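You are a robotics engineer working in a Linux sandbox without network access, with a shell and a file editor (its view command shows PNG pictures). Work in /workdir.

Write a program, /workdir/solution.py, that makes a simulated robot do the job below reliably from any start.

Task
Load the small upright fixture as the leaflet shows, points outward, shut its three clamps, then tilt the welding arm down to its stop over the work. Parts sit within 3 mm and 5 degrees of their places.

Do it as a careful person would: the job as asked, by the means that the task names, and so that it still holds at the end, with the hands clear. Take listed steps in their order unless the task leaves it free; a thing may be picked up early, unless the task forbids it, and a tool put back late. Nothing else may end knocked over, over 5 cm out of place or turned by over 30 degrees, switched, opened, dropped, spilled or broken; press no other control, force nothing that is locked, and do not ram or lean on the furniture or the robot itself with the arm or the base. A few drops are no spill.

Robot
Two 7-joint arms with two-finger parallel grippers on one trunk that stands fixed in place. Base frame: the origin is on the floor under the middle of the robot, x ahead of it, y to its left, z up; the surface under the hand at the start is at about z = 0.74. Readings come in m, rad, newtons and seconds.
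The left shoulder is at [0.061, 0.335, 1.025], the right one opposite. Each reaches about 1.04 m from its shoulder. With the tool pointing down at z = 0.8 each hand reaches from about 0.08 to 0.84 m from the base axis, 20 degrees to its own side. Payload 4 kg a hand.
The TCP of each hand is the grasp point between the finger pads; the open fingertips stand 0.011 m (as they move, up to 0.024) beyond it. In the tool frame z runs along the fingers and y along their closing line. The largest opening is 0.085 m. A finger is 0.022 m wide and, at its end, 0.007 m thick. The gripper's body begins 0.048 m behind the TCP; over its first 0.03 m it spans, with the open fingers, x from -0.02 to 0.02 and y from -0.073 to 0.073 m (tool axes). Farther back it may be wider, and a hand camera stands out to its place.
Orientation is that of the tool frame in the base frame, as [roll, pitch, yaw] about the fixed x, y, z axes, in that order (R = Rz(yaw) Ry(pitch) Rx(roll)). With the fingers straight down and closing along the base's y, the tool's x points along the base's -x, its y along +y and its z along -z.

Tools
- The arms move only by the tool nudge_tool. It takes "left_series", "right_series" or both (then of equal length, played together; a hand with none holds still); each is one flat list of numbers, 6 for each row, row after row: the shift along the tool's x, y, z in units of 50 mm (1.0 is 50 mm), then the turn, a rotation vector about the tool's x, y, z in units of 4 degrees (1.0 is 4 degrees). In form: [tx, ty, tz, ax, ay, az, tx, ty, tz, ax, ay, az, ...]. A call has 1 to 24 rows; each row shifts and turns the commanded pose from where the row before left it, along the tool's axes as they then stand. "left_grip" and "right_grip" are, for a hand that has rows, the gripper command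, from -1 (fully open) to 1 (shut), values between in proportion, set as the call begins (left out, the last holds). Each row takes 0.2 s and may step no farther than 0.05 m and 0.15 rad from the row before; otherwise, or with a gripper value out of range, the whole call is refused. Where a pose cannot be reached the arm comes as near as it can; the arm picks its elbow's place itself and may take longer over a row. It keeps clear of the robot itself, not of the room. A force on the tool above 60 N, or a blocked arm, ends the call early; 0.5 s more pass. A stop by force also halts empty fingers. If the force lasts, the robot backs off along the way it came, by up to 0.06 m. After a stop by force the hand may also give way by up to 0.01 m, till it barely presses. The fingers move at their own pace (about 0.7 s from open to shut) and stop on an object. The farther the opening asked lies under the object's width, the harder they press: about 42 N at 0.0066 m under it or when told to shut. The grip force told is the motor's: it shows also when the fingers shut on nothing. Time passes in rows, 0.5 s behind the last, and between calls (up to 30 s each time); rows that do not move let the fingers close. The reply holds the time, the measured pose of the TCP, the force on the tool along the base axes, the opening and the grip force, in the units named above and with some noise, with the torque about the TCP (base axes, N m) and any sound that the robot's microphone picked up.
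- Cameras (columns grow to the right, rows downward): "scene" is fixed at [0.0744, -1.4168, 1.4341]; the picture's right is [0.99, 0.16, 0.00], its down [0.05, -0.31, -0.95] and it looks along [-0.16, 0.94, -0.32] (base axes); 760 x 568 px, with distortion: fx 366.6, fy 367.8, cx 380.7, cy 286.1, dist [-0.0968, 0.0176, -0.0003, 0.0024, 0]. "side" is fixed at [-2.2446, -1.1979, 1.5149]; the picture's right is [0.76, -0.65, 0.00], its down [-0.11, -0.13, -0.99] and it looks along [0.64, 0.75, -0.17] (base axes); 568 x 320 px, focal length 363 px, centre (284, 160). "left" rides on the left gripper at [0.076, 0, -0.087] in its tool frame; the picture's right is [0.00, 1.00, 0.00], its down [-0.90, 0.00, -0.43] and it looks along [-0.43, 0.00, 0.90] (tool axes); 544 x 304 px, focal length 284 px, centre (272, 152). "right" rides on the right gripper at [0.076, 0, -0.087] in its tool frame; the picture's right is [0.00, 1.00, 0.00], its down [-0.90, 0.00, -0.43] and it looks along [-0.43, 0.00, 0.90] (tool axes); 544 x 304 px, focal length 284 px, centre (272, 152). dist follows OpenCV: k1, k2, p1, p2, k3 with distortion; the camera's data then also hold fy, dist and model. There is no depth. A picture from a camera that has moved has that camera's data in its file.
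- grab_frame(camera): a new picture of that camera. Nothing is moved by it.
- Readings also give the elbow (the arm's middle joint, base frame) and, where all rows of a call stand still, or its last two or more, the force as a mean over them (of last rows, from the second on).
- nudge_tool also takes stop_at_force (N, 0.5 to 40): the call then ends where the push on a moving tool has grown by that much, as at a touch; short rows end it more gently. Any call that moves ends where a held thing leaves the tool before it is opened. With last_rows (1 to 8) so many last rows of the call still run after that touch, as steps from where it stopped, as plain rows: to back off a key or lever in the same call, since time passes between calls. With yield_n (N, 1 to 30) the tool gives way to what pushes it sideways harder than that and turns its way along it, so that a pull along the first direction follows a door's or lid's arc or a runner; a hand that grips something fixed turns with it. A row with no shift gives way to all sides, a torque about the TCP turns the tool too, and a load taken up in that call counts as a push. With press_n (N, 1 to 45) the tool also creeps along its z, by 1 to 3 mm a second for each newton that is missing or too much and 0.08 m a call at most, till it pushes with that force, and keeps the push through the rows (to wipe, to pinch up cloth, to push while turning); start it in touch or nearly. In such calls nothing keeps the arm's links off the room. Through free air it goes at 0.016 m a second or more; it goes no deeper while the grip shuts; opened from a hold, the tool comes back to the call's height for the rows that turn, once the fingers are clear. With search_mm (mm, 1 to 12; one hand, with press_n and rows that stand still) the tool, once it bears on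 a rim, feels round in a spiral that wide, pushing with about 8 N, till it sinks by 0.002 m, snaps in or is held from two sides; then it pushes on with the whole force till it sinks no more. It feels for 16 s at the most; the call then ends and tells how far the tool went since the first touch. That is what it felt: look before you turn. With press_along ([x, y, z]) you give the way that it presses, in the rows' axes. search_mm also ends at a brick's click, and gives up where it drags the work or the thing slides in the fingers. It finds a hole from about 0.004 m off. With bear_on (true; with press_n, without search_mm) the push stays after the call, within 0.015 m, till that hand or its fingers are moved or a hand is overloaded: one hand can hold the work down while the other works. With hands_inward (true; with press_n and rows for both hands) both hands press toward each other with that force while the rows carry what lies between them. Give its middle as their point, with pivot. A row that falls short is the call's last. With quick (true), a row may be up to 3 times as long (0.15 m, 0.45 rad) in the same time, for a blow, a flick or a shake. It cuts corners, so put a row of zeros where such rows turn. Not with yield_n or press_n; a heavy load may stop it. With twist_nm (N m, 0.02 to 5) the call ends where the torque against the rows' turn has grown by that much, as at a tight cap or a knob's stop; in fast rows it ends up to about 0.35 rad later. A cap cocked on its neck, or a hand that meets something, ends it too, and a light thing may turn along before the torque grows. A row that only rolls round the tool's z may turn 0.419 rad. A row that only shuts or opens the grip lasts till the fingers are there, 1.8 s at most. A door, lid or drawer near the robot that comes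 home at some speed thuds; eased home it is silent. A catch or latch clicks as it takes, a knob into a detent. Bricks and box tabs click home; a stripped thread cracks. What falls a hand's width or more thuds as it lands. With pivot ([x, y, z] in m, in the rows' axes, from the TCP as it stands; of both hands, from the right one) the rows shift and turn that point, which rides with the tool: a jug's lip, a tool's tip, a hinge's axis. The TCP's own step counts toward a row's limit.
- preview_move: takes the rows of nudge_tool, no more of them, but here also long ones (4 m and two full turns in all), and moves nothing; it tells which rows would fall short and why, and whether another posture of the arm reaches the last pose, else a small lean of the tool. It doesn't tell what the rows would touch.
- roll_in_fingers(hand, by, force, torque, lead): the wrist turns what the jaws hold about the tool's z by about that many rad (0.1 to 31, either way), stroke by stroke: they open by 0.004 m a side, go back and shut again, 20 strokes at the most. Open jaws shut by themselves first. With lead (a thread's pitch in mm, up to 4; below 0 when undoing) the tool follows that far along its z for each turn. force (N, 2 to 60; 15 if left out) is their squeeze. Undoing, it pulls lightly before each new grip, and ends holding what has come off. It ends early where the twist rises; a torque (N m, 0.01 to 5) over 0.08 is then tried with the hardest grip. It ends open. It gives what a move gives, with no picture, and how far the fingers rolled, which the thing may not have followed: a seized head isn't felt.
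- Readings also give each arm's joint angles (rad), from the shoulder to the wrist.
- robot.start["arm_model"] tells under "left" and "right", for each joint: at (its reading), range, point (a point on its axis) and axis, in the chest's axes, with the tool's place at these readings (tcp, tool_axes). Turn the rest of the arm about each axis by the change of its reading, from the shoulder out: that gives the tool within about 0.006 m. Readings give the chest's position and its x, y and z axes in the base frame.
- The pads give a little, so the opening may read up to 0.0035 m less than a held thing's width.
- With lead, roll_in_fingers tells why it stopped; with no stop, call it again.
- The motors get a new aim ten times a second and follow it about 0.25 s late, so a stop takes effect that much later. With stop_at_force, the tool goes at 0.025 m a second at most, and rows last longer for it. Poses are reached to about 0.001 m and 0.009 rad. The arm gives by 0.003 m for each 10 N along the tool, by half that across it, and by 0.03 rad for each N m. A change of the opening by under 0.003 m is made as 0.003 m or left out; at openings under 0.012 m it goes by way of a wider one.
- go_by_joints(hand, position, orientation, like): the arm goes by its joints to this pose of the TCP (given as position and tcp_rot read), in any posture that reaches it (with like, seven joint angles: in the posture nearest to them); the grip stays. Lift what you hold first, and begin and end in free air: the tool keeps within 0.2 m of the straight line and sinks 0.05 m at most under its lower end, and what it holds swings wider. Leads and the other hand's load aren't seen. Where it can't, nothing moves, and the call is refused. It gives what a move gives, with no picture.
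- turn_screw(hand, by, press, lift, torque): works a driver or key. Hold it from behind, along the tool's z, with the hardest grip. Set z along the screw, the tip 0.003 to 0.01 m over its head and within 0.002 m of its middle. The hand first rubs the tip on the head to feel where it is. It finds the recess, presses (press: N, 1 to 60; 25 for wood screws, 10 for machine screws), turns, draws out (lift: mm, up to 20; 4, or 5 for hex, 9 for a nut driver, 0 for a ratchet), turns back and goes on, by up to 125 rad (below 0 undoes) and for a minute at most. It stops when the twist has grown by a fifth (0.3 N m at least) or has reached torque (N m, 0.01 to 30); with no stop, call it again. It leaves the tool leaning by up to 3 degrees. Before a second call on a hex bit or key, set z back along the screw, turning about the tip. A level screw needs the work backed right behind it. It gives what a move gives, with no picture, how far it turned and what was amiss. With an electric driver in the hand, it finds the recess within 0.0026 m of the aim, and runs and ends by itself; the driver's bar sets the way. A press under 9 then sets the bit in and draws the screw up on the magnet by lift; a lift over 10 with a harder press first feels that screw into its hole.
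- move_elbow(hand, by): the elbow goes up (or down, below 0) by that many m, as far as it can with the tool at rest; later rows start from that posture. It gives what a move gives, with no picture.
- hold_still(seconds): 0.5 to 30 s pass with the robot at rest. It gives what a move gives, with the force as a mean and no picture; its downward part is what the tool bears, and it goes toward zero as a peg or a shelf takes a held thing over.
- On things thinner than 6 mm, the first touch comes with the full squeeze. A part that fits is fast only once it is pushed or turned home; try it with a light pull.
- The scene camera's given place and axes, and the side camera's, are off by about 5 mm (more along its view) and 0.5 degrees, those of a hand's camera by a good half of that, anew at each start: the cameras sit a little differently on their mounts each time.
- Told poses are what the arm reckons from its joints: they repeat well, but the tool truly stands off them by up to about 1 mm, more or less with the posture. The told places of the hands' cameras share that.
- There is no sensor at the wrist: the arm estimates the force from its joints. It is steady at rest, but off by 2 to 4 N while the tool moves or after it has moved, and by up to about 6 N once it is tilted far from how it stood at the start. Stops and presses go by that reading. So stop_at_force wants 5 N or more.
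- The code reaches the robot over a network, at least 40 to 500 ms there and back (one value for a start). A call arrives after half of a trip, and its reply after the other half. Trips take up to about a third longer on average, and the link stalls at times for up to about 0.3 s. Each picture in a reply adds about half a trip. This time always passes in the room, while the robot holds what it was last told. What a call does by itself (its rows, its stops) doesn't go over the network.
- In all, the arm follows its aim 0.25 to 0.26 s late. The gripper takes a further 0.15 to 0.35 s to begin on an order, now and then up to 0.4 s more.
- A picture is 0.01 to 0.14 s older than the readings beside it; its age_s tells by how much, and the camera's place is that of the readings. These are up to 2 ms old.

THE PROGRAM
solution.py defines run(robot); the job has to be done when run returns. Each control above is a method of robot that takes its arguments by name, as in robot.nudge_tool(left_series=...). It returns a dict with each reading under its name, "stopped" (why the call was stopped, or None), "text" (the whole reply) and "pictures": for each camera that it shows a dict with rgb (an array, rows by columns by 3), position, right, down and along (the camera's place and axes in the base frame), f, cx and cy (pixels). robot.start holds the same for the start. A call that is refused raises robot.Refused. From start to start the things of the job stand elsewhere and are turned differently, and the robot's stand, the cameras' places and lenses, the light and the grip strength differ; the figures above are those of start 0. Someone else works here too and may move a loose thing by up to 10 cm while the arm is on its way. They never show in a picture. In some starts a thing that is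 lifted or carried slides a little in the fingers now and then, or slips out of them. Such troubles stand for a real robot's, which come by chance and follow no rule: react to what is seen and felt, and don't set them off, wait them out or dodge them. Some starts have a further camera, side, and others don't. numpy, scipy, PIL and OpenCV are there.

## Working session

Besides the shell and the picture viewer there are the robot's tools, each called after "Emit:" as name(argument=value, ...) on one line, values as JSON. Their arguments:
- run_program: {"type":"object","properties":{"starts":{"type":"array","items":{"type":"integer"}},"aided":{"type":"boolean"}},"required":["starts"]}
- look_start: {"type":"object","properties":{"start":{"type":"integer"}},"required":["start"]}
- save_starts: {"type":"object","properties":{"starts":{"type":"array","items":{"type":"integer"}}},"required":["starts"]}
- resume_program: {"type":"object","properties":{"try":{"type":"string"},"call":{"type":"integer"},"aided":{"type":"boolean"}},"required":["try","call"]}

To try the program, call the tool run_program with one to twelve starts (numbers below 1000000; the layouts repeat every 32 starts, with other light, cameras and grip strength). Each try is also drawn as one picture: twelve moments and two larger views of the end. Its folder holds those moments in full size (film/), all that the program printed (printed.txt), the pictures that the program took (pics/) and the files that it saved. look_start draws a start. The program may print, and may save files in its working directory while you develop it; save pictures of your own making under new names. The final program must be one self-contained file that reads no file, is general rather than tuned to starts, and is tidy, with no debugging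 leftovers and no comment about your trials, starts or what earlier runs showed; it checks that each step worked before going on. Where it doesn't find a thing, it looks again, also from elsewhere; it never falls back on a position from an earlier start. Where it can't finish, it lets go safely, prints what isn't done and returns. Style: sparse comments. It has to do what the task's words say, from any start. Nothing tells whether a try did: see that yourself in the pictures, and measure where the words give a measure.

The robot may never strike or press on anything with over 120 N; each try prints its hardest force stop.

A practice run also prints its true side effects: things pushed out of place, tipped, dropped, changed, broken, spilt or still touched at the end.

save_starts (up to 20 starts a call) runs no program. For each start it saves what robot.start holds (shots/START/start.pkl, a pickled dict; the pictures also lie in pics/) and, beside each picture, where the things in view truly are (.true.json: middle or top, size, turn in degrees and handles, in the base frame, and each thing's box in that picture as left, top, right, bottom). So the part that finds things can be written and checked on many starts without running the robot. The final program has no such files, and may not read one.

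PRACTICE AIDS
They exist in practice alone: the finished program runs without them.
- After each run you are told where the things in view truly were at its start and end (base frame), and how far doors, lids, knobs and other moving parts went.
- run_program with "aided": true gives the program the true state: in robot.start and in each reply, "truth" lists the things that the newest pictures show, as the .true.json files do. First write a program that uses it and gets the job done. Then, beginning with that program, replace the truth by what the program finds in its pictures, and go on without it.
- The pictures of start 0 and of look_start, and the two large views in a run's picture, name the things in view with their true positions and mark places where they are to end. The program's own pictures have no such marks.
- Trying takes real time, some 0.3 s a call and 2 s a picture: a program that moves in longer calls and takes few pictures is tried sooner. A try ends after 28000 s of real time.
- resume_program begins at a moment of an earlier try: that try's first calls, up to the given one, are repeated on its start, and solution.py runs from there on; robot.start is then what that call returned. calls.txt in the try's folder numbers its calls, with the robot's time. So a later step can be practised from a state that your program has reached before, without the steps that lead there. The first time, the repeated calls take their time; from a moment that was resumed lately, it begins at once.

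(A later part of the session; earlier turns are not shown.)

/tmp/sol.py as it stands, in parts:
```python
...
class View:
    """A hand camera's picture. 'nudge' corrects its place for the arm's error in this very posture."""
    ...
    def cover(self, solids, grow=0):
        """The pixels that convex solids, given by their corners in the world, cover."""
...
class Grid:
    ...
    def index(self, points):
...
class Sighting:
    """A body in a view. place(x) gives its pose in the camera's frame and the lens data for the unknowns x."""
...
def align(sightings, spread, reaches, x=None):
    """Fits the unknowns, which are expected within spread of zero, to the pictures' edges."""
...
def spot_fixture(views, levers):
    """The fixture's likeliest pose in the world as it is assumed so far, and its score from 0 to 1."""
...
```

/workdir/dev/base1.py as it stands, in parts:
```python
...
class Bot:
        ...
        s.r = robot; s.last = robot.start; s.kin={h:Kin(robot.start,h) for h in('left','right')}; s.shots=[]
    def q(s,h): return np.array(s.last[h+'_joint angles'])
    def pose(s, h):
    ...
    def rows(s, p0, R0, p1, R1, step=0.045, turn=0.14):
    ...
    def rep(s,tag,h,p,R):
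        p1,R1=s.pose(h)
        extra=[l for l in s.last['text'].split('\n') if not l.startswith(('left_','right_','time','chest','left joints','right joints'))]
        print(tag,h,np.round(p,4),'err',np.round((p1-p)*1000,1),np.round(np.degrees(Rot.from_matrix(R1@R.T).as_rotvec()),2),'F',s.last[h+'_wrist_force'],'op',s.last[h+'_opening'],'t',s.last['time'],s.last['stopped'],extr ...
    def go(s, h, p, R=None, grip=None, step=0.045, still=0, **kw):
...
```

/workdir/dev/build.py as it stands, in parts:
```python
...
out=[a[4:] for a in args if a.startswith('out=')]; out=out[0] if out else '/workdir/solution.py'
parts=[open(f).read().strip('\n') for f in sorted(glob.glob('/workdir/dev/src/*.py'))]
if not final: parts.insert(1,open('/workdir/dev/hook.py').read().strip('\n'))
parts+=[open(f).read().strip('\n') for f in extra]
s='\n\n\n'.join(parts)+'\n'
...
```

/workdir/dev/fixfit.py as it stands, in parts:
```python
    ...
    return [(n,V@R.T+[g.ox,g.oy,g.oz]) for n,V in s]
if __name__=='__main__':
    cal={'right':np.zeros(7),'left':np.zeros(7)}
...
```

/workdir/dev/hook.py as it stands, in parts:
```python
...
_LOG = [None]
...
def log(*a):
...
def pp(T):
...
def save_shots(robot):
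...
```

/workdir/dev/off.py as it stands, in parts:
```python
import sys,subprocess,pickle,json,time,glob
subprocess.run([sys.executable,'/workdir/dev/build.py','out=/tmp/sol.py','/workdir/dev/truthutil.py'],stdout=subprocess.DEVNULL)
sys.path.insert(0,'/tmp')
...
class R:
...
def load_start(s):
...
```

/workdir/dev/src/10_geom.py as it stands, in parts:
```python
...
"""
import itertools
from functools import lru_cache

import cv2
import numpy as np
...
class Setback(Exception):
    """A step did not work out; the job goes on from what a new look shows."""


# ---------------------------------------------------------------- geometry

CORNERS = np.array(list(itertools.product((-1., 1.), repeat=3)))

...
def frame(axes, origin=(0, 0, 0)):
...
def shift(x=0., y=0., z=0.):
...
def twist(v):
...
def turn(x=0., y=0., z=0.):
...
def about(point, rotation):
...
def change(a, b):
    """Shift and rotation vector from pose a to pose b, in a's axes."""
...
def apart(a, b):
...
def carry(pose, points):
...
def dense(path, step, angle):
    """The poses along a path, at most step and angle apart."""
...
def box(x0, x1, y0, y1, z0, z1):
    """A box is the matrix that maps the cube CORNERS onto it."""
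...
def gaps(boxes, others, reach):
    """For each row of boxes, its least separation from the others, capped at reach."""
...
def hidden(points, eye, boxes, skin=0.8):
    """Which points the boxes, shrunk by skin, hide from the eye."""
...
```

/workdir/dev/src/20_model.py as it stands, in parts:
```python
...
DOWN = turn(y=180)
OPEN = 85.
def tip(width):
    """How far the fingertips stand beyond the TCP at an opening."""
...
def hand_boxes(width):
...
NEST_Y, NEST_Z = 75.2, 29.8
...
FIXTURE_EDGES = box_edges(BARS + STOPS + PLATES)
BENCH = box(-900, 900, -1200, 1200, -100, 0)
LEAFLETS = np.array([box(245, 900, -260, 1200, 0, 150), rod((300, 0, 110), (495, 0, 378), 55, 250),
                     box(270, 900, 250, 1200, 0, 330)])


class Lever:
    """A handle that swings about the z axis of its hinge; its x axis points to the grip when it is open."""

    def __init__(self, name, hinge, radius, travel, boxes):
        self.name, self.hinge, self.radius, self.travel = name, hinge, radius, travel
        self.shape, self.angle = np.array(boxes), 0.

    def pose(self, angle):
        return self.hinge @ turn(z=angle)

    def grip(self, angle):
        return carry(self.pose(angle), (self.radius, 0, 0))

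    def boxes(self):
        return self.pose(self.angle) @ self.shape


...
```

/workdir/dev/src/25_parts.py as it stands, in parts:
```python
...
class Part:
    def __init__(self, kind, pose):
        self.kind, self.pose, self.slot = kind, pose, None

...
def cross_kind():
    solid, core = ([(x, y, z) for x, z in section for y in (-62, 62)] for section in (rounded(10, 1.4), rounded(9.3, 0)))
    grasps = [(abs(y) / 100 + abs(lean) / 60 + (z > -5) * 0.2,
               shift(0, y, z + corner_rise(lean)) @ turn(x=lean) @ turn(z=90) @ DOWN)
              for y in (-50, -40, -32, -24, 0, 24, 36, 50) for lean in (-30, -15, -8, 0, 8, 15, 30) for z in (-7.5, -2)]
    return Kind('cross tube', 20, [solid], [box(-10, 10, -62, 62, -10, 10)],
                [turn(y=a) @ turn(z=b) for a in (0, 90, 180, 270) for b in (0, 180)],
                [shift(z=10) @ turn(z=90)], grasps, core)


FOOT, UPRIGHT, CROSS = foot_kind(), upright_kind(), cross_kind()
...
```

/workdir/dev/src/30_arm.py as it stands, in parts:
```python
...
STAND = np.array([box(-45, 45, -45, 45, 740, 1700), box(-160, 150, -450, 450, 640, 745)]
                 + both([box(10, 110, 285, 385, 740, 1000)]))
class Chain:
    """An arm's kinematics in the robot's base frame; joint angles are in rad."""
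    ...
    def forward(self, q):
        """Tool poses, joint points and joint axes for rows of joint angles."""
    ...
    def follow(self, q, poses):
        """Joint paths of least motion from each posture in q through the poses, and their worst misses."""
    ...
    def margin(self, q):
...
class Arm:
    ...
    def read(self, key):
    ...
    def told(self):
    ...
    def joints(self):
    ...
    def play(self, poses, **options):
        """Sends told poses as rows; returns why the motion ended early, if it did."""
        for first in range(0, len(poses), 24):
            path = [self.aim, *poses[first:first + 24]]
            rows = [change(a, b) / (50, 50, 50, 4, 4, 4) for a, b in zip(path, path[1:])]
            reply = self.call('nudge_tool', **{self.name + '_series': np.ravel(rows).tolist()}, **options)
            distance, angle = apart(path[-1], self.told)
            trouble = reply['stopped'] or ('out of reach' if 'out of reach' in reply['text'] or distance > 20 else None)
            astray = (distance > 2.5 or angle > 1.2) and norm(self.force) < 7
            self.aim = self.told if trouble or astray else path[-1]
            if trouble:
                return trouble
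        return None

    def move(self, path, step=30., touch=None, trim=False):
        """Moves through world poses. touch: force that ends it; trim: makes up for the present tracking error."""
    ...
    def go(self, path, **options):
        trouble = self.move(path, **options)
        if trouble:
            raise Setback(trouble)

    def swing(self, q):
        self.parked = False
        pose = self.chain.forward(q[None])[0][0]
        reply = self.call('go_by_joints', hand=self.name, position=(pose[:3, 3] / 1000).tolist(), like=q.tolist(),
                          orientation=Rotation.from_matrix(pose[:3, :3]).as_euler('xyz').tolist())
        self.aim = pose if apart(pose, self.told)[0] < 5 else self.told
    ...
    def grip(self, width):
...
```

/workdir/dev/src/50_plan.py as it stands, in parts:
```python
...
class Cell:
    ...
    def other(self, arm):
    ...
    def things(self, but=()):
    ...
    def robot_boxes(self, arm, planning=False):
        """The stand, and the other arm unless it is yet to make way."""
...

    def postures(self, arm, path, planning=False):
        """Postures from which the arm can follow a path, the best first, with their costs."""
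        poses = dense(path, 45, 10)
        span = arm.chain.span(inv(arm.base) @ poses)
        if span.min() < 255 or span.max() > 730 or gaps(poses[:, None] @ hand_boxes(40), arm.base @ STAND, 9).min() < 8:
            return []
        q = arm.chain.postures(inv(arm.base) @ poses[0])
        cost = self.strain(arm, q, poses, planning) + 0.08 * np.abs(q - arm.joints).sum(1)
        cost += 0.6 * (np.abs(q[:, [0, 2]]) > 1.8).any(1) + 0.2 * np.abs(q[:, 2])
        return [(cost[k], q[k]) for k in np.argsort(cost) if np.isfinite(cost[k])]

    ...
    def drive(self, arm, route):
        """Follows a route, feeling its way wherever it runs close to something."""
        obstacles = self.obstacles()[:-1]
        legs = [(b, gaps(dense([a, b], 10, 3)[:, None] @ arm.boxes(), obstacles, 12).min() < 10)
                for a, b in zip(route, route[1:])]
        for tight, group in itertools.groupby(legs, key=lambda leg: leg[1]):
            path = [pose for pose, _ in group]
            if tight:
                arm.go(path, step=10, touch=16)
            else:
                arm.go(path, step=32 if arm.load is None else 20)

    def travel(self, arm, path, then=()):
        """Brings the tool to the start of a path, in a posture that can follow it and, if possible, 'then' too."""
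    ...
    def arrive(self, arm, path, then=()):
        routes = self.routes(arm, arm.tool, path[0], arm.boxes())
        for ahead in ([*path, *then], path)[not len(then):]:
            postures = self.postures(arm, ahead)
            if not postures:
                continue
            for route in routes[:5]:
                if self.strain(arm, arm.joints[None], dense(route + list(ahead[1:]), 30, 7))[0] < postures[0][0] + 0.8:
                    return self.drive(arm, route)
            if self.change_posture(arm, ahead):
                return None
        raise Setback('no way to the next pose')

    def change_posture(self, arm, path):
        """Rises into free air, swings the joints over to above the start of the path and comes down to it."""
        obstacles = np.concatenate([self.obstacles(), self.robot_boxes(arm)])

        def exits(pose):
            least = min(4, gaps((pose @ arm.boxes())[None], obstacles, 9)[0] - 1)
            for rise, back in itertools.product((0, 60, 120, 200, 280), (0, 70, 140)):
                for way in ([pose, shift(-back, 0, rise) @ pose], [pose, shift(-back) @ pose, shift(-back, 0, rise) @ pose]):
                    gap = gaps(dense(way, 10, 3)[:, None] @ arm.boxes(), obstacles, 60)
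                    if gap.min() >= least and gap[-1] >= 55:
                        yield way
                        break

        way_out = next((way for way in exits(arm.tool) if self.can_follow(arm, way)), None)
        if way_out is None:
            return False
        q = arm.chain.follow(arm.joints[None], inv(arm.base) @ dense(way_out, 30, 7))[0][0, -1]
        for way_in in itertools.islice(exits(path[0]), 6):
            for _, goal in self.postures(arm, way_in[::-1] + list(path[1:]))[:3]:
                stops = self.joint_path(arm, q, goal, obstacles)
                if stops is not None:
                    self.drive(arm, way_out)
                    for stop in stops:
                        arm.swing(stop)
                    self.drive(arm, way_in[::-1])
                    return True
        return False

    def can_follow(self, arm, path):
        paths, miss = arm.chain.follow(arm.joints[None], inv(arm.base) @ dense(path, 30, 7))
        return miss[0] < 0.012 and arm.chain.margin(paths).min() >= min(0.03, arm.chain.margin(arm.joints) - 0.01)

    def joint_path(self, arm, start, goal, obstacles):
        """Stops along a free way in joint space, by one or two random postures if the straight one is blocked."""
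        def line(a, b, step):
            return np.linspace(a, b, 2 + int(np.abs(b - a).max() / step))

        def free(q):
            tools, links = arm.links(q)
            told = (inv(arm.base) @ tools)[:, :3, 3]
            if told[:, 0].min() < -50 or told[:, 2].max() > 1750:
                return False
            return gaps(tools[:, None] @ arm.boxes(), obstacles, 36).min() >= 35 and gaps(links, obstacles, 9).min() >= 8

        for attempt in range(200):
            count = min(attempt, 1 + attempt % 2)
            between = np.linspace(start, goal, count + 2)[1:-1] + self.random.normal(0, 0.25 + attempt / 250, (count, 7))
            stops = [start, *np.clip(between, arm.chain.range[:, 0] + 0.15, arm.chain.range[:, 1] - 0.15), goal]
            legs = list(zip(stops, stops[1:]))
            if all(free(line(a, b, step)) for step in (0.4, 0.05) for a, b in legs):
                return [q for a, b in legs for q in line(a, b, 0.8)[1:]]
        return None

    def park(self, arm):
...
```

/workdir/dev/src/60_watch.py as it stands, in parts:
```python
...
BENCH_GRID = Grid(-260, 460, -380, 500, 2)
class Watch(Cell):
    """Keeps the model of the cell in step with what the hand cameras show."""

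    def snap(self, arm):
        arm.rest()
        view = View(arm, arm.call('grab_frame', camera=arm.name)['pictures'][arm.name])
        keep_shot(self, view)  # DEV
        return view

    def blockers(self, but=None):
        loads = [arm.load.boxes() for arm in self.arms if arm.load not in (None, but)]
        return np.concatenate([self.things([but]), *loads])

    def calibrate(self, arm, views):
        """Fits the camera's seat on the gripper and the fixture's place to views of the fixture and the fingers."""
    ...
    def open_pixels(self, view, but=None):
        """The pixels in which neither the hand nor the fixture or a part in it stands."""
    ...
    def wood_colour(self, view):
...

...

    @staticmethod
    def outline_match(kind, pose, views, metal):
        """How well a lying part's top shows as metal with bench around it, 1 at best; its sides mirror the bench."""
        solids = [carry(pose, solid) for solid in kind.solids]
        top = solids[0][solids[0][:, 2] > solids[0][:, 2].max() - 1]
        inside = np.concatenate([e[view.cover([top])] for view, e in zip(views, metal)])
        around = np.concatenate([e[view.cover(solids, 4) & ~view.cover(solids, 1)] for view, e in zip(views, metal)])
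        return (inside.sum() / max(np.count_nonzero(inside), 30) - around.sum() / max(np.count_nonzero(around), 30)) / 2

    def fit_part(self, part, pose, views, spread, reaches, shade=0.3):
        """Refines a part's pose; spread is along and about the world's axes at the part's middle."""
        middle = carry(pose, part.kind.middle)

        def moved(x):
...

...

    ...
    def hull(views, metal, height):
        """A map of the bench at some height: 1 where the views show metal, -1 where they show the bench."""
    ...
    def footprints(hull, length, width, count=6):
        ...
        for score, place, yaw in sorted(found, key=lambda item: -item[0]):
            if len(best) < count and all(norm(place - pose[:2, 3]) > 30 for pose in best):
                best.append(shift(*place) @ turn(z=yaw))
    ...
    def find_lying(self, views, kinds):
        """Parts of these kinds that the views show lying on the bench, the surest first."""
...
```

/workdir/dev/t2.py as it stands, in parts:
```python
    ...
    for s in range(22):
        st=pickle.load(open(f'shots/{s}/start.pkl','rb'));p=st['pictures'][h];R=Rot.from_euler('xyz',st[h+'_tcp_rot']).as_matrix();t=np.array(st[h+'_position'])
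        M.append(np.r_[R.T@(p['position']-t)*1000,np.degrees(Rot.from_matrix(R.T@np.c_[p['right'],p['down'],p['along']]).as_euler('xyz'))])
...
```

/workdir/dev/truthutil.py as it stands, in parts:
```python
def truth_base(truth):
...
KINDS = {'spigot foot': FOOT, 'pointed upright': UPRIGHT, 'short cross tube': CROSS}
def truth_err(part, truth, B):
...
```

```bash
cd /workdir/dev/src
cat > 70_handle.py <<'EOF'
# ---------------------------------------------------------------- moving parts

class Place:
    """Where a part is to stand. It is let go at one of the releases (cost, pose) and comes in by the offsets in way."""

    def __init__(self, name, kind, pose, way, releases=None, slack=2., spread=14):
        self.name, self.kind, self.pose, self.way = name, kind, pose, [shift(*offset) for offset in way]
        self.releases, self.slack, self.spread = releases or [(0, pose)], slack, spread
        self.part = None


def fixture_slots():
    feet, uprights = [], []
    for name, side in (('right', -1), ('left', 1)):
        feet.append(Place(name + ' foot', FOOT, shift(0, side * NEST_Y, NEST_Z), [(-50, 0, 100), (0, 0, 16)], slack=1.9))
        pose = shift(0, side * NEST_Y, NEST_Z + 5) @ turn(z=90 - 90 * side)
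        uprights.append(Place(name + ' upright', UPRIGHT, pose, [(-85, side * 1.5, 32), (-1.5, side * 1.5, 32)],
                              [(0, shift(-0.3, side * 1.3) @ pose)], slack=6))
    # The hand only fits between the uprights leaning toward the robot, so the tube is set down on its near edge.
    releases = [(lean / 40 + abs(x + 7) / 10, shift(x, 0, 79) @ about((-8, 0, -8), turn(y=-lean)))
                for lean in (0, 6, 10, 14, 18, 22) for x in (-3, -5, -7, -9)]
    return feet + uprights + [Place('cross tube', CROSS, shift(-1.6, 0, 79), [(0, 0, 155), (0, 0, 132)], releases, 3, 6)]


Plan = namedtuple('Plan', 'cost arm pick place release path')


def backed(tool, distance):
    return tool @ shift(z=-distance)


def squared(hold, kind):
    """A part's pose in the hand once the pads have centred it and turned its nearest face to them."""
    axis = hold[:3, np.abs(hold[1, :3]).argmax()]
    spin = np.degrees(np.cross(axis * np.sign(axis[1]), (0, 1, 0)))
    hold = about((0, 0, 10), turn(*spin)) @ hold
    return shift(y=-hold[1, 3]) @ hold


class Handler(Watch):
    """Plans and carries out the picking and placing."""

    def room(self, tools, offsets, width, obstacles):
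        """The hand's least clearance for each tool pose, over the poses that offsets(tools) adds to it."""
        hand, gap = hand_boxes(round(width)), np.full(len(tools), 12.)
        for poses in (tools, *offsets(tools)):
            live = np.flatnonzero(gap > 0.8)
            if len(live):
                boxes = poses[live, None] @ hand
                fingers_low = gaps(boxes[:, :10], BENCH[None], 3) < 1
                gap[live] = np.minimum.reduce([gap[live], gaps(boxes, obstacles, 12), 12. * ~fingers_low,
                                               gaps(boxes[:, 10:], BENCH[None], 20) - 8])
        return gap

    def picks(self, part, pose):
        """The grasps (cost, grasp in the part's frame) that fit with the part at a pose."""
        kind = part.kind
        options = [(cost, s @ grasp) for s in kind.symmetries for cost, grasp in kind.grasps
                   if (pose @ s @ grasp)[2, 2] < -0.7]
        if not options:
            return []
        gap = self.room(pose @ np.array([grasp for _, grasp in options]), lambda t: [backed(t, d) for d in (12, 26, 40)],
                        kind.width + 14, self.obstacles([part])[:-1])
        return sorted([(cost + 3 / g, grasp) for (cost, grasp), g in zip(options, gap) if g > 2], key=lambda o: o[0])

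    def placings(self, part, picks, place):
        """The ways (cost, grasp, release pose) to put a part that is held by one of the picks in a place."""
        symmetries = part.kind.symmetries if place.name else [np.eye(4)]
        options = [(cost + more, grasp, release @ s) for cost, grasp in picks for s in symmetries
                   for more, release in place.releases if (release @ s @ grasp)[2, 2] < -0.2]
        if not options:
            return []
        tools = np.array([release @ grasp for _, grasp, release in options])
        obstacles, way = self.obstacles([part])[:-1], dense(place.way + [np.eye(4)], 15, 5)[:-1]
        gap = self.room(tools, lambda t: [offset @ t for offset in way[::-1]], part.kind.width, obstacles)
        live = gap > 0.8
        gap[live] = np.minimum(gap[live], self.room(tools[live], lambda t: [backed(t, d) for d in (12, 26, 40)],
                                                    part.kind.width + place.spread, obstacles))
        return [(cost + 3 / g, grasp, release) for (cost, grasp, release), g in zip(options, gap) if g > 0.8]

    def options(self, part, pose, picks, place):
        found = []
        for cost, grasp, release in self.placings(part, picks, place):
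            pick, tool = pose @ grasp, release @ grasp
            found.append((cost + apart(pick, tool)[1] / 200, pick, place, release, [o @ tool for o in place.way] + [tool]))
        return found

    def best(self, options, arms, held=False, further=None, effort=40):
        """The cheapest option that an arm can carry out; further(option) is the cost of what must follow it."""
        plan = None
        for option in sorted(options, key=lambda o: o[0]):
            cost, pick, place, release, path = option
            if effort <= 0 or plan and (plan.cost < cost + 0.8 or effort < 20):
                break
            for arm in arms:
                first = [pick] if held else [backed(pick, 40), pick]
                if not self.in_reach(arm, np.array(path if held else first + path)):
                    continue
                effort -= 1
                whole = first + [shift(z=60) @ pick] + path
                if held:
                    strain = self.strain(arm, arm.joints[None], dense(whole, 45, 10), True)[0]
                else:
                    strain = self.least_strain(arm, whole)
                if strain > 2:
                    strain = min(strain, 2 + self.least_strain(arm, path) + (0 if held else self.least_strain(arm, first)))
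                total = cost + strain + 0.4 * arm.parked
                if total < (plan.cost if plan else np.inf):
                    total += further(option) if further else 0
                if total < (plan.cost if plan else np.inf):
                    plan = Plan(total, arm, pick, place, release, path)
        return plan

    def least_strain(self, arm, path):
        postures = self.postures(arm, path, planning=True)
        return postures[0][0] if postures else np.inf

    def spots(self, part, slot):
        """Free places on the bench at which a part can be set down to be gripped anew."""
        free = self.free.astype(np.uint8)
        for b in np.concatenate([self.things([part]), self.clutter]):
            corners = np.stack(BENCH_GRID.index(carry(b, CORNERS))[::-1], 1).astype(np.int32)
            cv2.fillConvexPoly(free, cv2.convexHull(corners), 0)
        room = cv2.distanceTransform(free, cv2.DIST_L2, 3)[::8, ::8] * BENCH_GRID.cell
        points = BENCH_GRID.points[::8, ::8]
        detour = norm(points - part.middle[:2], axis=2) + norm(points - slot.pose[:2, 3], axis=2)
        brink = np.minimum(points[..., 0] - BENCH_TOP[0], points[..., 1] - BENCH_TOP[2])
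        cost = detour / 500 + np.maximum(0, 85 - room) / 40 + np.maximum(0, 150 - brink) / 120
        cost[(room < (66 if part.kind is CROSS else 40)) | (points[..., 0] > 190)] = np.inf
        rest, spots = shift(z=10 * (part.kind is CROSS)), []
        while len(spots) < 8 and np.isfinite(cost.min()):
            point = points[np.unravel_index(cost.argmin(), cost.shape)]
            spots.append((cost.min(), shift(*point) @ rest))
            cost[norm(points - point, axis=2) < 70] = np.inf
        return spots

    def plan(self, part, slot):
        """The next transfer on a part's way to its slot: straight there, or to a spot where it is gripped anew."""
        holders = [arm for arm in self.arms if arm.load is part]
        picks = [(0, inv(holders[0].hold))] if holders else self.picks(part, part.pose)
        arms = holders or self.arms
        direct = self.best(self.options(part, part.pose, picks, slot), arms, bool(holders))
        if direct and (direct.cost < 6 or holders):
            return direct
        options, onward = [], {}
        level = [s for s in part.kind.symmetries if (part.pose @ s)[2, 2] > 0.7 or part.kind is not CROSS][:1]
        for cost, spot in self.spots(part, slot):
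            releases = [(cost, spot @ turn(z=yaw) @ inv(s)) for yaw in range(0, 360, 30) for s in level]
            place = Place(None, part.kind, spot, [(0, 0, 30)], releases, slack=6 if part.kind is UPRIGHT else 3)
            options += self.options(part, part.pose, picks[:14], place)

        def further(option):
            pose = option[3]
            if pose.tobytes() not in onward:
                plan = self.best(self.options(part, pose, self.picks(part, pose), slot), self.arms, effort=8)
                onward[pose.tobytes()] = plan.cost if plan else np.inf
            return onward[pose.tobytes()]

        plans = [plan for plan in (direct, self.best(options, arms, bool(holders), further, 70)) if plan]
        if not plans:
            raise Setback(f'no way to bring the {slot.name} in')
        return min(plans, key=lambda plan: plan.cost)

    def pick(self, plan, part):
        arm, kind = plan.arm, part.kind
        planned, grasp = part.pose, inv(part.pose) @ plan.pick
        then = [shift(z=60) @ plan.pick, *plan.path]
        self.inspect(arm, part, plan.pick, [backed(plan.pick, 40), plan.pick, *then])
        if np.max(np.divide(apart(planned, part.pose), (6, 5))) > 1:
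            return
        arm.grip(kind.width + 14)
        self.travel(arm, [backed(part.pose @ grasp, 40), part.pose @ grasp], then)
        self.confirm(arm, part)
        tool = part.pose @ grasp
        arm.go([backed(tool, 12)], step=5, touch=10)
        arm.go([backed(tool, 4)], step=3, touch=8, trim=True)
        arm.move([tool], step=2, touch=8, trim=True)
        if apart(arm.tool, tool)[0] > 3:
            raise Setback('the fingers met something')
        arm.grip(0)
        if abs(arm.width - kind.width + 1) > 3:
            raise Setback(f'the grip on the {kind.name} missed')
        arm.load, arm.hold = part, squared(inv(arm.tool) @ part.pose, kind)
        if part.slot:
            part.slot.part = part.slot = None
        arm.go([shift(z=15) @ arm.tool], step=5, touch=20)
        self.check_hold(arm)

    def lower(self, arm, release, slack):
        """Lowers the load until it bears on something; tells whether that is at the height it should be."""
        tool, height = release @ inv(arm.hold), arm.load.middle[2] - carry(release, arm.load.kind.middle)[2]
        stops = [z for z in (height - 4, height - 9, 12, 6) if 5 < z < height - 3]
        for z in sorted(stops, reverse=True) + [-3, -8]:
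            for _ in range(3):
                before = arm.tool[2, 3]
                trouble = arm.move([shift(z=z) @ tool], step=2 if before - tool[2, 3] < 45 else 4, touch=7, trim=True)
                arm.mind_load(trouble)
                height = arm.tool[2, 3] - tool[2, 3]
                if not trouble or height < slack or before - arm.tool[2, 3] < 0.7:
                    break
            if trouble:
                log('lowered to', round(height, 2))  # DEV
                return height < slack
        raise Setback('nothing bears the part')

    def put(self, plan):
        arm, place, release, part = plan.arm, plan.place, plan.release, plan.arm.load
        self.travel(arm, plan.path)
        planned = arm.hold
        for offset in place.way:
            if offset is not place.way[0]:
                arm.go([offset @ release @ inv(arm.hold)], step=5, touch=10)
            self.check_hold(arm)
            if np.max(np.divide(apart(inv(planned), inv(arm.hold)), (3, 3))) > 1:
                if not self.placings(part, [(0, inv(arm.hold))], place):
                    return
                planned = arm.hold
        tries = [(0, 0)] + [(0, 0), (0, 1.3), (0, -1.3), (1.3, 0), (-1.3, 0)] * bool(place.name)
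        for k, (x, y) in enumerate(tries):
            if k:
                arm.go([shift(z=12) @ arm.tool], step=4)
                self.check_hold(arm)
            goal = shift(x, y) @ release
            arm.go([shift(z=arm.load.middle[2] - carry(goal, part.kind.middle)[2]) @ goal @ inv(arm.hold)], step=3, touch=10)
            if self.lower(arm, goal, place.slack):
                break
        else:
            arm.go([place.way[-1] @ release @ inv(arm.hold)], step=5)
            raise Setback(f'the {part.kind.name} does not go home')
        arm.load = None
        arm.grip(part.kind.width + place.spread)
        arm.go([backed(arm.tool, 55)], step=5, touch=12)
        self.settle(arm, part, place)
EOF
cat > 65_look.py <<'EOF'
    def look(self, arm, points, distance, heading=0., like=None, then=(), but=None, elevation=68):
        """A picture of some points from about a distance and a heading, or with the hand turned about as in 'like'."""
        points = np.atleast_2d(points)
        middle, blockers, obstacles = points.mean(0), self.blockers(but), self.obstacles()
        wanted = [] if like is None else [(like @ arm.mount)[:3, :3]]
        wanted += [(turn(z=heading + a) @ turn(y=e - 65) @ DOWN @ arm.mount)[:3, :3]
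                   for a in range(0, 360, 30) for e in (elevation, elevation - 17, elevation + 17)]
        options = []
        for axes, far in itertools.product(wanted, (1, 1.25, 0.85)):
            camera = frame(axes, middle) @ turn(x=-7) @ shift(z=-distance * far)
            seen = carry(inv(camera), points)
            seen = (np.abs(seen[:, :2] / seen[:, 2:] - (0, -0.12)) < (0.85, 0.38)).all(1) & ~hidden(points, camera[:3, 3], blockers)
            cost = apart(frame(axes), frame(wanted[0]))[1] / 90 + 2 * abs(far - 1) + 5 * (1 - seen.mean())
            options.append((cost, camera @ inv(arm.mount)))
        options.sort(key=lambda option: option[0])
        hand = arm.boxes() if arm.load else hand_boxes(round(OPEN))
        tools = (tool for _, tool in options if gaps((tool @ hand)[None], obstacles, 25)[0] >= 24
                 and self.postures(arm, [tool], planning=True))
        for tool in itertools.islice(tools, 3):
            try:
                self.travel(arm, [tool], then)
            except NoWay:
                continue
            if arm.load is None and arm.width < OPEN - 3:
                arm.grip(OPEN)
            view = self.snap(arm)
            if arm.calibrated:
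                self.register(view)
            return view
        raise NoWay('no place to look from')

    def look_with_either(self, points, distance, **options):
        """The same with the working hand or, if that cannot get there, with the other."""
        first, second = sorted(self.arms, key=lambda arm: arm.parked)
        try:
            return self.look(first, points, distance, **options)
        except NoWay:
            return self.look(second, points, distance, **options)

    def find_fixture(self):
        views = [View(arm, self.robot.start['pictures'][arm.name]) for arm in self.arms]
        pose, score = spot_fixture(views, self.clamps)
        for yaw, arm in itertools.product((0, 30, -30), self.arms):
            if score > 0.65:
                break
            arm.move([arm.base @ shift(*arm.told[:2, 3], 1230) @ turn(z=yaw) @ DOWN])
            views.append(self.snap(arm))
            pose, score = spot_fixture(views, self.clamps)
        if score < 0.45:
            raise Setback('the fixture was not found')
        for arm in self.arms:
            arm.base = arm.mean_base = inv(pose) @ arm.base
        for arm in self.arms[::-1]:
            own = [view for view in views if view.arm is arm]
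            for k, (x, y, heading) in enumerate(((0, 60, 15), (60, 150, 75), (0, 0, 0), (0, 40, 40))):
                if not arm.calibrated:
                    with suppress(NoWay):
                        own.append(self.look(arm, (x, arm.side * y, 30), 440, -arm.side * heading))
                    if k:
                        self.calibrate(arm, own)
            self.views += own * arm.calibrated
        self.arms_in_use = [arm for arm in self.arms if arm.calibrated]
        if not self.arms_in_use:
            raise Setback('the fixture could not be made out')

    def map_bench(self):
        """Marks where the bench is bare and what else than the parts stands on it."""
        odd = []
        for view in self.views:
            known = self.open_pixels(view) & ~view.cover([carry(b, CORNERS) for p in self.parts for b in p.boxes()], 3)
            odd.append(np.where(np.abs(view.warm - view.arm.wood - 0.07) > 0.33, 1., -1.) * known)
        self.free = on_bench(BENCH_GRID.points) & (self.hull(self.views, odd, 0) < -0.5)
        for part in self.parts:
            self.free |= np.abs(carry(inv(part.pose), np.dstack([BENCH_GRID.points, np.full(BENCH_GRID.shape, part.middle[2])]))
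                                - part.kind.middle).__lt__(np.ptp(part.kind.points, axis=0) / 2 + 25).all(2)
        tops = ((self.hull(self.views, odd, 18) > 0.4) & on_bench(BENCH_GRID.points)).astype(np.uint8)
        boxes = [box(-200, 250, 480, 900, 0, 100)]
        for outline in cv2.findContours(cv2.morphologyEx(tops, cv2.MORPH_OPEN, np.ones((6, 6))), cv2.RETR_EXTERNAL,
                                        cv2.CHAIN_APPROX_SIMPLE)[0]:
            centre, (a, b), yaw = cv2.minAreaRect(BENCH_GRID.points[outline[:, 0, 1], outline[:, 0, 0]].astype(np.float32))
            boxes.append(shift(*centre) @ turn(z=yaw) @ box(-a / 2 - 2, a / 2 + 2, -b / 2 - 2, b / 2 + 2, 0, 25))
        self.clutter = np.array(boxes)
        log('clutter', [(b[:2, 3].round(), norm(b[:3, :2], axis=0).round()) for b in boxes[1:]])  # DEV

    def survey(self, wanted, near=None):
        """Looks the bench over until the wanted kinds of part have turned up in the wanted numbers."""
        stops = [] if near is None else [(*near[:2], 0), (*near[:2], 70 * np.sign(-near[1]))]
        stops += [(-90, -90, 0), (-90, 110, 0), (110, -150, 90), (110, 260, -70), (150, -60, 150), (260, 280, 0),
                  (150, 120, -140), (-90, 0, 80), (-90, 0, -80), (280, -150, 60), (-60, 300, 0), (-60, -220, 0)]
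        for stop in [None] + stops:
            if stop is not None:
                with suppress(NoWay):
                    self.views.append(self.look_with_either((*stop[:2], 0), 400, heading=stop[2]))
            if not self.views:
                continue
            kept = [part for part in self.parts if part.slot or part.sure]
            self.parts = list(kept)
            for part in self.find_lying(self.views, set(wanted)):
                fits = all(gaps(part.boxes()[None], other.boxes(), 1)[0] > -4 for other in kept)
                if fits and sum(p.kind is part.kind for p in self.parts) < wanted.count(part.kind):
                    self.parts.append(part)
            if all(sum(p.kind is kind for p in self.parts) >= wanted.count(kind) for kind in wanted):
                break
        self.map_bench()
        for part in self.parts:  # DEV
            log('part', part.kind.name, pp(part.pose), log_truth(self, part))  # DEV

    def inspect(self, arm, part, like, then):
        """Takes a good look at a loose part before the hand closes in on it."""
        points = carry(part.pose, np.unique(part.kind.points.round(-1), axis=0) * 0.9 + 0.1 * part.kind.middle)
        self.tag = 'inspect ' + part.kind.name  # DEV
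        view = self.look(arm, points, 170 + 0.6 * np.ptp(points, axis=0).max(), like=like, then=then, but=part)
        self.refit(part, [view], (4, 4, 0.3, 0.3, 0.3, 3), (6, 4, 2.5, 1.5))

    def refit(self, part, views, spread, reaches, shade=0.3):
        pose, edges, count = self.fit_part(part, part.pose, views, spread, reaches, shade)
        moved = change(part.pose, pose)  # DEV
        part.pose = pose
        log('refit', part.kind.name, moved, round(edges, 2), count, pp(pose), log_truth(self, part))  # DEV

    def confirm(self, arm, part):
        self.tag = 'confirm ' + part.kind.name  # DEV
        view = self.snap(arm)
        self.register(view)
        self.refit(part, [view], (1.5, 1.5, 0.4, 0.3, 0.3, 1), (4, 2.5, 1.5))

    def check_hold(self, arm):
        """Measures how the load sits in the fingers."""
        arm.mind_load()
        self.tag = 'hold ' + arm.load.kind.name  # DEV
        view, part = self.snap(arm), arm.load
        self.register(view)
        to_camera = inv(arm.mount @ twist(arm.lens))

        def moved(x):
            return about((0, 0, 12), twist(x)) @ arm.hold

        own = arm.tool @ arm.hold @ part.kind.boxes[:2 * (part.kind is FOOT)]
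        sighting = Sighting(view, part.kind.edges, lambda x: (to_camera @ moved(x), arm.lens), own, 0.7)
        x = align([sighting], (1.5, 0.3, 1.5, 0.3, 1.5, 0.3), (5, 3, 2, 1.5))
        arm.hold = moved(x)
        part.pose = arm.tool @ arm.hold
        log('hold', x, sighting.count, round(sighting.support, 2), log_truth(self, part))  # DEV

    def settle(self, arm, part, place):
        """Checks how a part stands after it was let go."""
        if part.kind is CROSS:
            flat = min(part.kind.symmetries, key=lambda s: apart(part.pose @ s, place.pose)[1]) if place.name else None
            if place.name:
                part.pose = shift(part.middle[0] + 1.5, part.middle[1], place.pose[2, 3])
        self.tag = 'settle ' + part.kind.name  # DEV
        view = self.snap(arm)
        self.register(view)
        self.refit(part, [view], (2, 2, 1, 1, 1, 2), (5, 3, 2, 1.5), 0.7)
        part.sure = True
        if place.name:
            part.slot, place.part = place, part
EOF
cat > 80_job.py <<'EOF'
# ---------------------------------------------------------------- the job

class Job(Handler):
    def __init__(self, robot):
        super().__init__(robot)
        self.slots = fixture_slots()

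    def fill(self, slot):
        """One step toward having a slot's part in it."""
        held = [arm.load for arm in self.arms if arm.load]
        if held:
            plan = self.plan(held[0], slot)
            log('PUT', slot.name, plan.arm.name, plan.place.name, round(plan.cost, 2), pp(plan.release))  # DEV
            return self.put(plan)
        loose = [part for part in self.parts if part.kind is slot.kind and not part.slot]
        if not loose:
            raise Setback(f'the {slot.name} was not found')
        part = min(loose, key=lambda p: (not p.sure, norm(p.middle - slot.pose[:3, 3])))
        plan = self.plan(part, slot)
        log('PICK', slot.name, plan.arm.name, plan.place.name, round(plan.cost, 2), pp(plan.pick @ inv(DOWN)))  # DEV
        return self.pick(plan, part)

    def choose(self, paths, width, lever):
        """The roomiest and easiest of some (cost, path) for the hand at a lever, and the arm for it."""
        obstacles, best = self.obstacles([lever]), (np.inf, None, None)
        for cost, path in paths:
            gap = gaps(dense(path, 10, 5)[:, None] @ hand_boxes(width), obstacles, 15).min()
            for arm in self.arms_in_use if gap > 3 else ():
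                total = cost + 6 / gap + 0.5 * arm.parked
                if total < best[0]:
                    best = min(best, (total + self.least_strain(arm, path), arm, path), key=lambda option: option[0])
        if best[1] is None:
            raise NoWay(f'the {lever.name} is out of reach')
        return best[1:]

    def shut(self, lever):
        """Pushes a clamp's grip round with the closed fingertips until it has snapped over and bears on its stop."""
        def tool(tips, lean, yaw):
            return shift(*tips) @ turn(y=-lean) @ turn(z=yaw) @ DOWN @ shift(z=-tip(0))

        angles, paths = np.arange(-10, 112, 10), []
        for lean in (0, 12, 24):
            if lever is self.clamps[2]:
                arc = [carry(lever.pose(a), (42, -15, 0)) for a in angles[1:]]
                paths += [(lean / 20, [tool(p, lean, yaw) for p in [arc[0] + (18, 0, 0), *arc, arc[-1] - (2, 0, 4)]])
                          for yaw in (90, -90)]
            else:
                way = -np.sign(lever.hinge[1, 3])
                paths += [(abs(lean - 12) / 40 + abs(share - 0.7) + flip / 300,
                           [tool(carry(lever.pose(a), (46, -20, 0)) - (0, 0, 10), lean, flip + way * share * (a + 10)) for a in angles])
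                          for share in (0.7, 0.45) for flip in (0, 180)]
        arm, path = self.choose([(cost, [backed(path[0], 45), *path]) for cost, path in paths], 0, lever)
        self.travel(arm, path)
        self.tag = 'before ' + lever.name  # DEV
        self.register(self.snap(arm))
        arm.grip(0)
        arm.go(path[1:2], step=5, touch=10)
        arm.move(path[2:-3], step=4, touch=25)
        arm.move(path[-3:], step=2, touch=10)
        lever.angle = lever.travel
        arm.go([path[-5], backed(path[-5], 45)], step=8)
        self.tag = 'after ' + lever.name  # DEV
        self.look(arm, lever.grip(lever.angle), 250, like=arm.tool, but=lever)

    def tilt(self, lever):
        """Leads the welding arm by its handle down to its stop."""
        def tool(angle, lean, share, yaw):
            return shift(*lever.grip(angle)) @ turn(y=-lean - share * angle) @ turn(z=yaw) @ DOWN @ shift(z=-8)

        angles = [*np.arange(lever.angle, 48, 4), 48, 58]
        paths = [(abs(share - 0.5) + abs(lean - 10) / 60 + yaw / 300, [tool(a, lean, share, yaw) for a in angles])
                 for lean in (-10, 0, 10, 22, 35) for share in (0.7, 0.5, 0.3) for yaw in (0, 180)]
        arm, path = self.choose([(cost, [backed(path[0], 55), *path]) for cost, path in paths], 50, lever)
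        self.travel(arm, path)
        arm.grip(50)
        self.tag = 'before ' + lever.name  # DEV
        self.register(self.snap(arm))
        arm.go(path[1:2], step=5, touch=10)
        arm.grip(20)
        if not 19 < arm.width < 30:
            raise Setback('the grip on the welding arm missed')
        arm.move(path[2:-1], step=5, touch=20)
        arm.move(path[-1:], step=2, touch=11)
        lever.angle = lever.travel
        arm.grip(50)
        arm.go([backed(arm.tool, 55)], step=8)
        self.tag = 'after ' + lever.name  # DEV
        self.look(arm, lever.grip(lever.angle), 300, like=arm.tool, but=lever)

    def work(self):
        self.find_fixture()
        self.survey([slot.kind for slot in self.slots])
        for slot in self.slots:
            for _ in range(8):
                if slot.part is None:
                    self.fill(slot)
        for lever in self.clamps:
            self.shut(lever)
        self.tilt(self.welder)
        for arm in self.arms:
            self.park(arm)


def run(robot):
    try:  # DEV
        pass  # DEV
        Job(robot).work()
    finally:  # DEV
        save_shots(robot)  # DEV
EOF
python - <<'EOF'
p='10_geom.py'; s=open(p).read()
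s=s.replace("import itertools\n","import itertools\nfrom collections import namedtuple\nfrom contextlib import suppress\n")
s=s.replace('''new look shows."""
''','''new look shows."""


class NoWay(Setback):
    """No motion was found for a step; nothing has been touched."""
''')
open(p,'w').write(s)
p='25_parts.py'; s=open(p).read()
s=s.replace("self.kind, self.pose, self.slot = kind, pose, None","self.kind, self.pose, self.slot, self.sure = kind, pose, None, False")
open(p,'w').write(s)
p='20_model.py'; s=open(p).read()
s=s.replace("BENCH = box(-900, 900, -1200, 1200, -100, 0)\n","BENCH = box(-900, 900, -1200, 1200, -100, 0)\nBENCH_TOP = (-178, 420, -296, 470)\n")
s=s.replace('''

class Lever:''','''

def on_bench(points):
    return ((points[..., :2] > BENCH_TOP[::2]) & (points[..., :2] < BENCH_TOP[1::2])).all(-1)


class Lever:''')
open(p,'w').write(s)
p='30_arm.py'; s=open(p).read()
s=s.replace('''        trouble = self.move(path, **options)
        if trouble:
            raise Setback(trouble)
''','''        trouble = self.move(path, **options)
        self.mind_load(trouble)
        if trouble:
            raise Setback(trouble)

    def mind_load(self, trouble=None):
        if self.load is not None and self.width < self.load.kind.width - 6:
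            raise Setback(f'the {self.load.kind.name} slipped out')
''')
open(p,'w').write(s)
p='60_watch.py'; s=open(p).read()
s=s.replace('''what the hand cameras show."""
''','''what the hand cameras show."""

    def __init__(self, robot):
        super().__init__(robot)
        self.views, self.free, self.arms_in_use = [], None, []
''')
s=s.replace("if len(best) < count and all(","if len(best) < count and on_bench(place) and all(")
open(p,'w').write(s)
p='50_plan.py'; s=open(p).read()
old=s[s.index("    def postures(self, arm"):s.index("        q = arm.chain.postures(")]
new='''    @staticmethod
    def in_reach(arm, poses):
        span = arm.chain.span(inv(arm.base) @ poses)
        return (255 < span.min() and span.max() < 727
                and gaps(poses[:, None] @ hand_boxes(40), arm.base @ STAND, 15).min() >= 14)

    def postures(self, arm, path, planning=False):
        """Postures from which the arm can follow a path, the best first, with their costs."""
        poses = dense(path, 45, 10)
        if not self.in_reach(arm, poses):
            return []
'''
s=s.replace(old,new)
s=s.replace("raise Setback('no way to the next pose')","raise NoWay('no way to the next pose')")
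old=s[s.index("        def exits(pose):"):s.index("    def can_follow")]
new='''        def exits(pose):
            least = min(4, gaps((pose @ boxes)[None], obstacles, 9)[0] - 1)
            steps = itertools.product((0, -70, -140, 70), (0, -100, 100, -200, 200), (0, 60, 120, 200, 280))
            for (x, y, z), needed in ((step, needed) for step, needed in sorted(
                    itertools.product(steps, (55, 25)), key=lambda o: norm(o[0]) + 8 * (55 - o[1]))):
                end = shift(x, y, z) @ pose
                if gaps((end @ boxes)[None], obstacles, 60)[0] >= needed and self.in_reach(arm, end[None]):
                    ways = ([pose, end], [pose, shift(z=z) @ pose, end], [pose, shift(x, y) @ pose, end])
                    yield from itertools.islice((way for way in ways if gaps(
                        dense(way, 10, 3)[:, None] @ boxes, obstacles, 9).min() >= least), 1)

        for way_out in itertools.islice((way for way in exits(arm.tool) if self.can_follow(arm, way)), 2):
            q = arm.chain.follow(arm.joints[None], inv(arm.base) @ dense(way_out, 30, 7))[0][0, -1]
            for way_in in itertools.islice(exits(path[0]), 6):
                for _, goal in self.postures(arm, way_in[::-1] + list(path[1:]))[:2]:
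                    stops = self.joint_path(arm, q, goal, obstacles)
                    if stops is not None:
                        self.drive(arm, way_out)
                        for stop in stops:
                            arm.swing(stop)
                        self.drive(arm, way_in[::-1])
                        return True
        return False

'''
s=s.replace(old,new)
s=s.replace('''comes down to it."""
        obstacles = np.concatenate([self.obstacles(), self.robot_boxes(arm)])
''','''comes down to it."""
        obstacles, boxes = np.concatenate([self.obstacles(), self.robot_boxes(arm)]), arm.boxes()
''')
old=s[s.index("        def line(a, b, step):"):s.index("        for attempt in range(200)")]
new='''        def line(a, b, step):
            return np.linspace(a, b, 2 + int((np.abs(b - a) * (1, 1, 1, 1, 1, 1, 0.4)).max() / step))

        def clearance(q):
            tools, links = arm.links(q)
            if (inv(arm.base) @ tools)[:, 0, 3].min() < -50:
                return -1
            return min(gaps(tools[:, None] @ arm.boxes(), obstacles, 45).min(), gaps(links, obstacles, 20).min() + 25)

        needed = min(35, clearance(np.array([start, goal])) - 6)

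        def free(q):
            return clearance(q) >= max(needed, 15)

'''
s=s.replace(old,new).replace("for step in (0.4, 0.05)","for step in (0.3, 0.04)").replace("for attempt in range(200)","for attempt in range(120)").replace("attempt / 250","attempt / 150")
s=s.replace('''        obstacles = self.obstacles()[:-1]
        legs = [(b, gaps(dense([a, b], 10, 3)[:, None] @ arm.boxes(), obstacles, 12).min() < 10)
                for a, b in zip(route, route[1:])]
''','''        obstacles = self.obstacles()[:-1]
        legs = [(b, gaps(dense([a, b], 10, 3)[:, None] @ arm.boxes(), obstacles, 12).min() < 10)
                for a, b in zip(route, route[1:]) if max(apart(a, b)) > 0.1]
''')
open(p,'w').write(s)
EOF
cat >> ../hook.py <<'EOF'
def log_truth(cell, part):
    truth = cell.arms[0].readings.get('truth')
    if not truth: return ''
    e = truth_err(part, truth, truth_base(cell.robot.start['truth']))
    return 'ERR %s' % (None if e is None else np.round(e, 1))
EOF
cd /workdir; python - <<'EOF'
p='dev/build.py'; s=open(p).read()
s=s.replace("parts=[open(f).read().strip('\\n') for f in sorted(glob.glob('/workdir/dev/src/*.py'))]","""parts=[]
for f in sorted(glob.glob('/workdir/dev/src/*.py')):
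    t=open(f).read().strip('\\n')
    if t.startswith('    '): parts[-1]+='\\n\\n'+t
    else: parts.append(t)""")
s=s.replace("parts+=[open(f)","if not final: extra.insert(0,'/workdir/dev/truthutil.py')\nparts+=[open(f)")
open(p,'w').write(s)
p='dev/off.py'; s=open(p).read()
s=s.replace(",'/workdir/dev/truthutil.py'","")
open(p,'w').write(s)
EOF
cat > dev/fake.py <<'EOF'
# Kinematic stand-in for the robot: tests planning only, with true poses in place of vision.
import sys; sys.path.insert(0,'/workdir/dev')
from off import *
import os,traceback
class Fake:
    class Refused(Exception): pass
    def __init__(s,start):
        s.start=start; s.r=dict(start); s.ch={h:Chain(start,h) for h in('left','right')}; s.t=0; s.calls=0; s.swings=0; s.job=None; s.pics=0; s.mingap=99; s.log=[]
        s.q={h:np.array(start[h+'_joint angles']) for h in s.ch}; s.aim={h:s.ch[h].forward(s.q[h][None])[0][0] for h in s.ch}
        for h in s.ch: s.set(h)
        s.start=dict(s.r)
    def set(s,h):
        T=s.ch[h].forward(s.q[h][None])[0][0]
        s.r[h+'_position']=T[:3,3]/1000; s.r[h+'_tcp_rot']=Rotation.from_matrix(T[:3,:3]).as_euler('xyz'); s.r[h+'_joint angles']=s.q[h].copy()
    def reply(s,stopped=None,text=''):
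        s.calls+=1; s.t+=0.6; return dict(s.r,stopped=stopped,text=text,time=s.t)
    def hold_still(s,seconds): s.t+=seconds; return s.reply()
    def nudge_tool(s,left_series=None,right_series=None,left_grip=None,right_grip=None,stop_at_force=None):
        h='left' if left_series else 'right'; rows=np.reshape(left_series or right_series,(-1,6)); g=left_grip if h=='left' else right_grip
        assert len(rows)<=24 and norm(rows[:,:3],axis=1).max()<=1 and norm(rows[:,3:],axis=1).max()*4<=8.59
        arm=s.job.arms[h=='left']
        if g is not None:
            w=85*(1-g)/2; T=arm.base@s.aim[h]
            for p in s.job.parts:
                if gaps((T@box(-10,10,-5,5,0,20))[None,None],p.boxes(),1)[0]<0: w=max(w,p.kind.width-1)
            if norm(T[:3,3]-s.job.welder.grip(s.job.welder.angle))<15: w=max(w,24)
            s.r[h+'_opening']=w/1000
        for row in rows:
            nxt=s.aim[h]@twist(row*(50,50,50,4,4,4)); s.t+=max(0.2,norm(row[:3])*50/25*bool(stop_at_force))
            if stop_at_force and s.floor is not None and (arm.base@nxt)[2,3]<s.floor-0.5:
                s.set(h); s.r[h+'_position'][2]+=(s.floor-(arm.base@s.aim[h])[2,3])/1000; return s.reply('force')
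            Q,m=s.ch[h].follow(s.q[h][None],[nxt,nxt])
            if s.ch[h].margin(Q[0,-1])<0 or norm(s.ch[h].forward(Q[:,-1])[0][0,:3,3]-nxt[:3,3])>1:
                s.set(h); return s.reply(text='out of reach')
            s.q[h]=Q[0,-1]; s.aim[h]=nxt
        s.set(h); return s.reply()
    floor=None
    def go_by_joints(s,hand,position,orientation,like):
        s.q[hand]=np.array(like); s.aim[hand]=s.ch[hand].forward(s.q[hand][None])[0][0]; s.set(hand); s.t+=2.5; s.swings+=1; return s.reply()
def truth_parts(r,B):
    out=[]
    for t in r.truth:
        k=KINDS.get(t['name'])
        if not k: continue
        c=carry(B,np.array(t['centre'])*1000); R=frame(B[:3,:3])@turn(z=t['yaw'])
        if k is UPRIGHT: R=R@turn(z=90)@turn(y=90)
        if k is CROSS: R=R@turn(z=90)
        c[2]={FOOT:11,UPRIGHT:12.5,CROSS:10}[k]
        out.append(Part(k,shift(*c)@R@shift(*-k.middle)))
    return out
class FJob(Job):
    def snap(s,arm): s.robot.pics+=1; return None
    def register(s,v): pass
    def refit(s,*a,**k): pass
    def check_hold(s,arm): s.robot.pics+=1
    def calibrate(s,arm,own): arm.calibrated=True
    def find_fixture(s):
        B=s.B
        for arm in s.arms: arm.base=arm.mean_base=B
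        for arm in s.arms[::-1]:
            for x,y,hd in ((0,60,15),(60,150,75)):
                try: s.look(arm,(x,arm.side*y,30),440,-arm.side*hd)
                except NoWay as e: log('NOLOOK',arm.name,e)
            arm.calibrated=True
        s.arms_in_use=list(s.arms)
    def survey(s,*a,**k):
        s.parts=s.P; s.free=on_bench(BENCH_GRID.points)
        s.clutter=np.array([box(-200,250,480,900,0,100)]+[shift(-20,y)@box(-60,60,-13,13,0,25) for y in(383,440)]+[shift(100,y)@box(-19,19,-19,19,0,25) for y in(375,440)])
    def lower(s,arm,release,slack):
        s.robot.floor=(release@inv(arm.hold))[2,3]
        try: return super().lower(arm,release,slack)
        finally: s.robot.floor=None; s.robot.aim[arm.name]=arm.aim
    def lever_angle(s,lever,*a,**k): return lever.angle
def trial(st,verbose=False,mod=None):
    r=load_start(st); f=Fake(r.start); j=FJob(f); f.job=j; j.B=truth_base(r.truth); j.P=truth_parts(r,j.B)
    if mod: mod(j)
    import io; buf=io.StringIO(); sol._LOG[0]=buf; t=time.process_time(); err=''
    try: j.work()
    except Exception as e: err=traceback.format_exc(limit=-4) if not isinstance(e,Setback) else repr(e)+' '+' '.join(x.name for x in traceback.extract_tb(e.__traceback__))
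    L=buf.getvalue().split('\n')
    if verbose: print('\n'.join(l[:200] for l in L if verbose>1 or not l.startswith('   #')))
    print(st,'parts',len(j.P),'t=%d calls=%d swings=%d pics=%d cpu=%.0f'%(f.t,f.calls,f.swings,f.pics,time.process_time()-t),' '.join(l.split()[3 if 'cross' in l else 3][0]+('>' if 'None' not in l else '_')+l.split('[')[0].split()[-1] for l in L if l.startswith('PICK')),err,flush=True)
if __name__=='__main__':
    v=sys.argv.count('-v')
    for st in [int(a) for a in sys.argv[1:] if a!='-v'] or range(22): trial(st,v)
EOF
python dev/fake.py 0 -v
```

```text
0 parts 5 t=41 calls=13 swings=10 pics=4 cpu=2  Setback('no way to bring the right foot in') trial work fill plan
```

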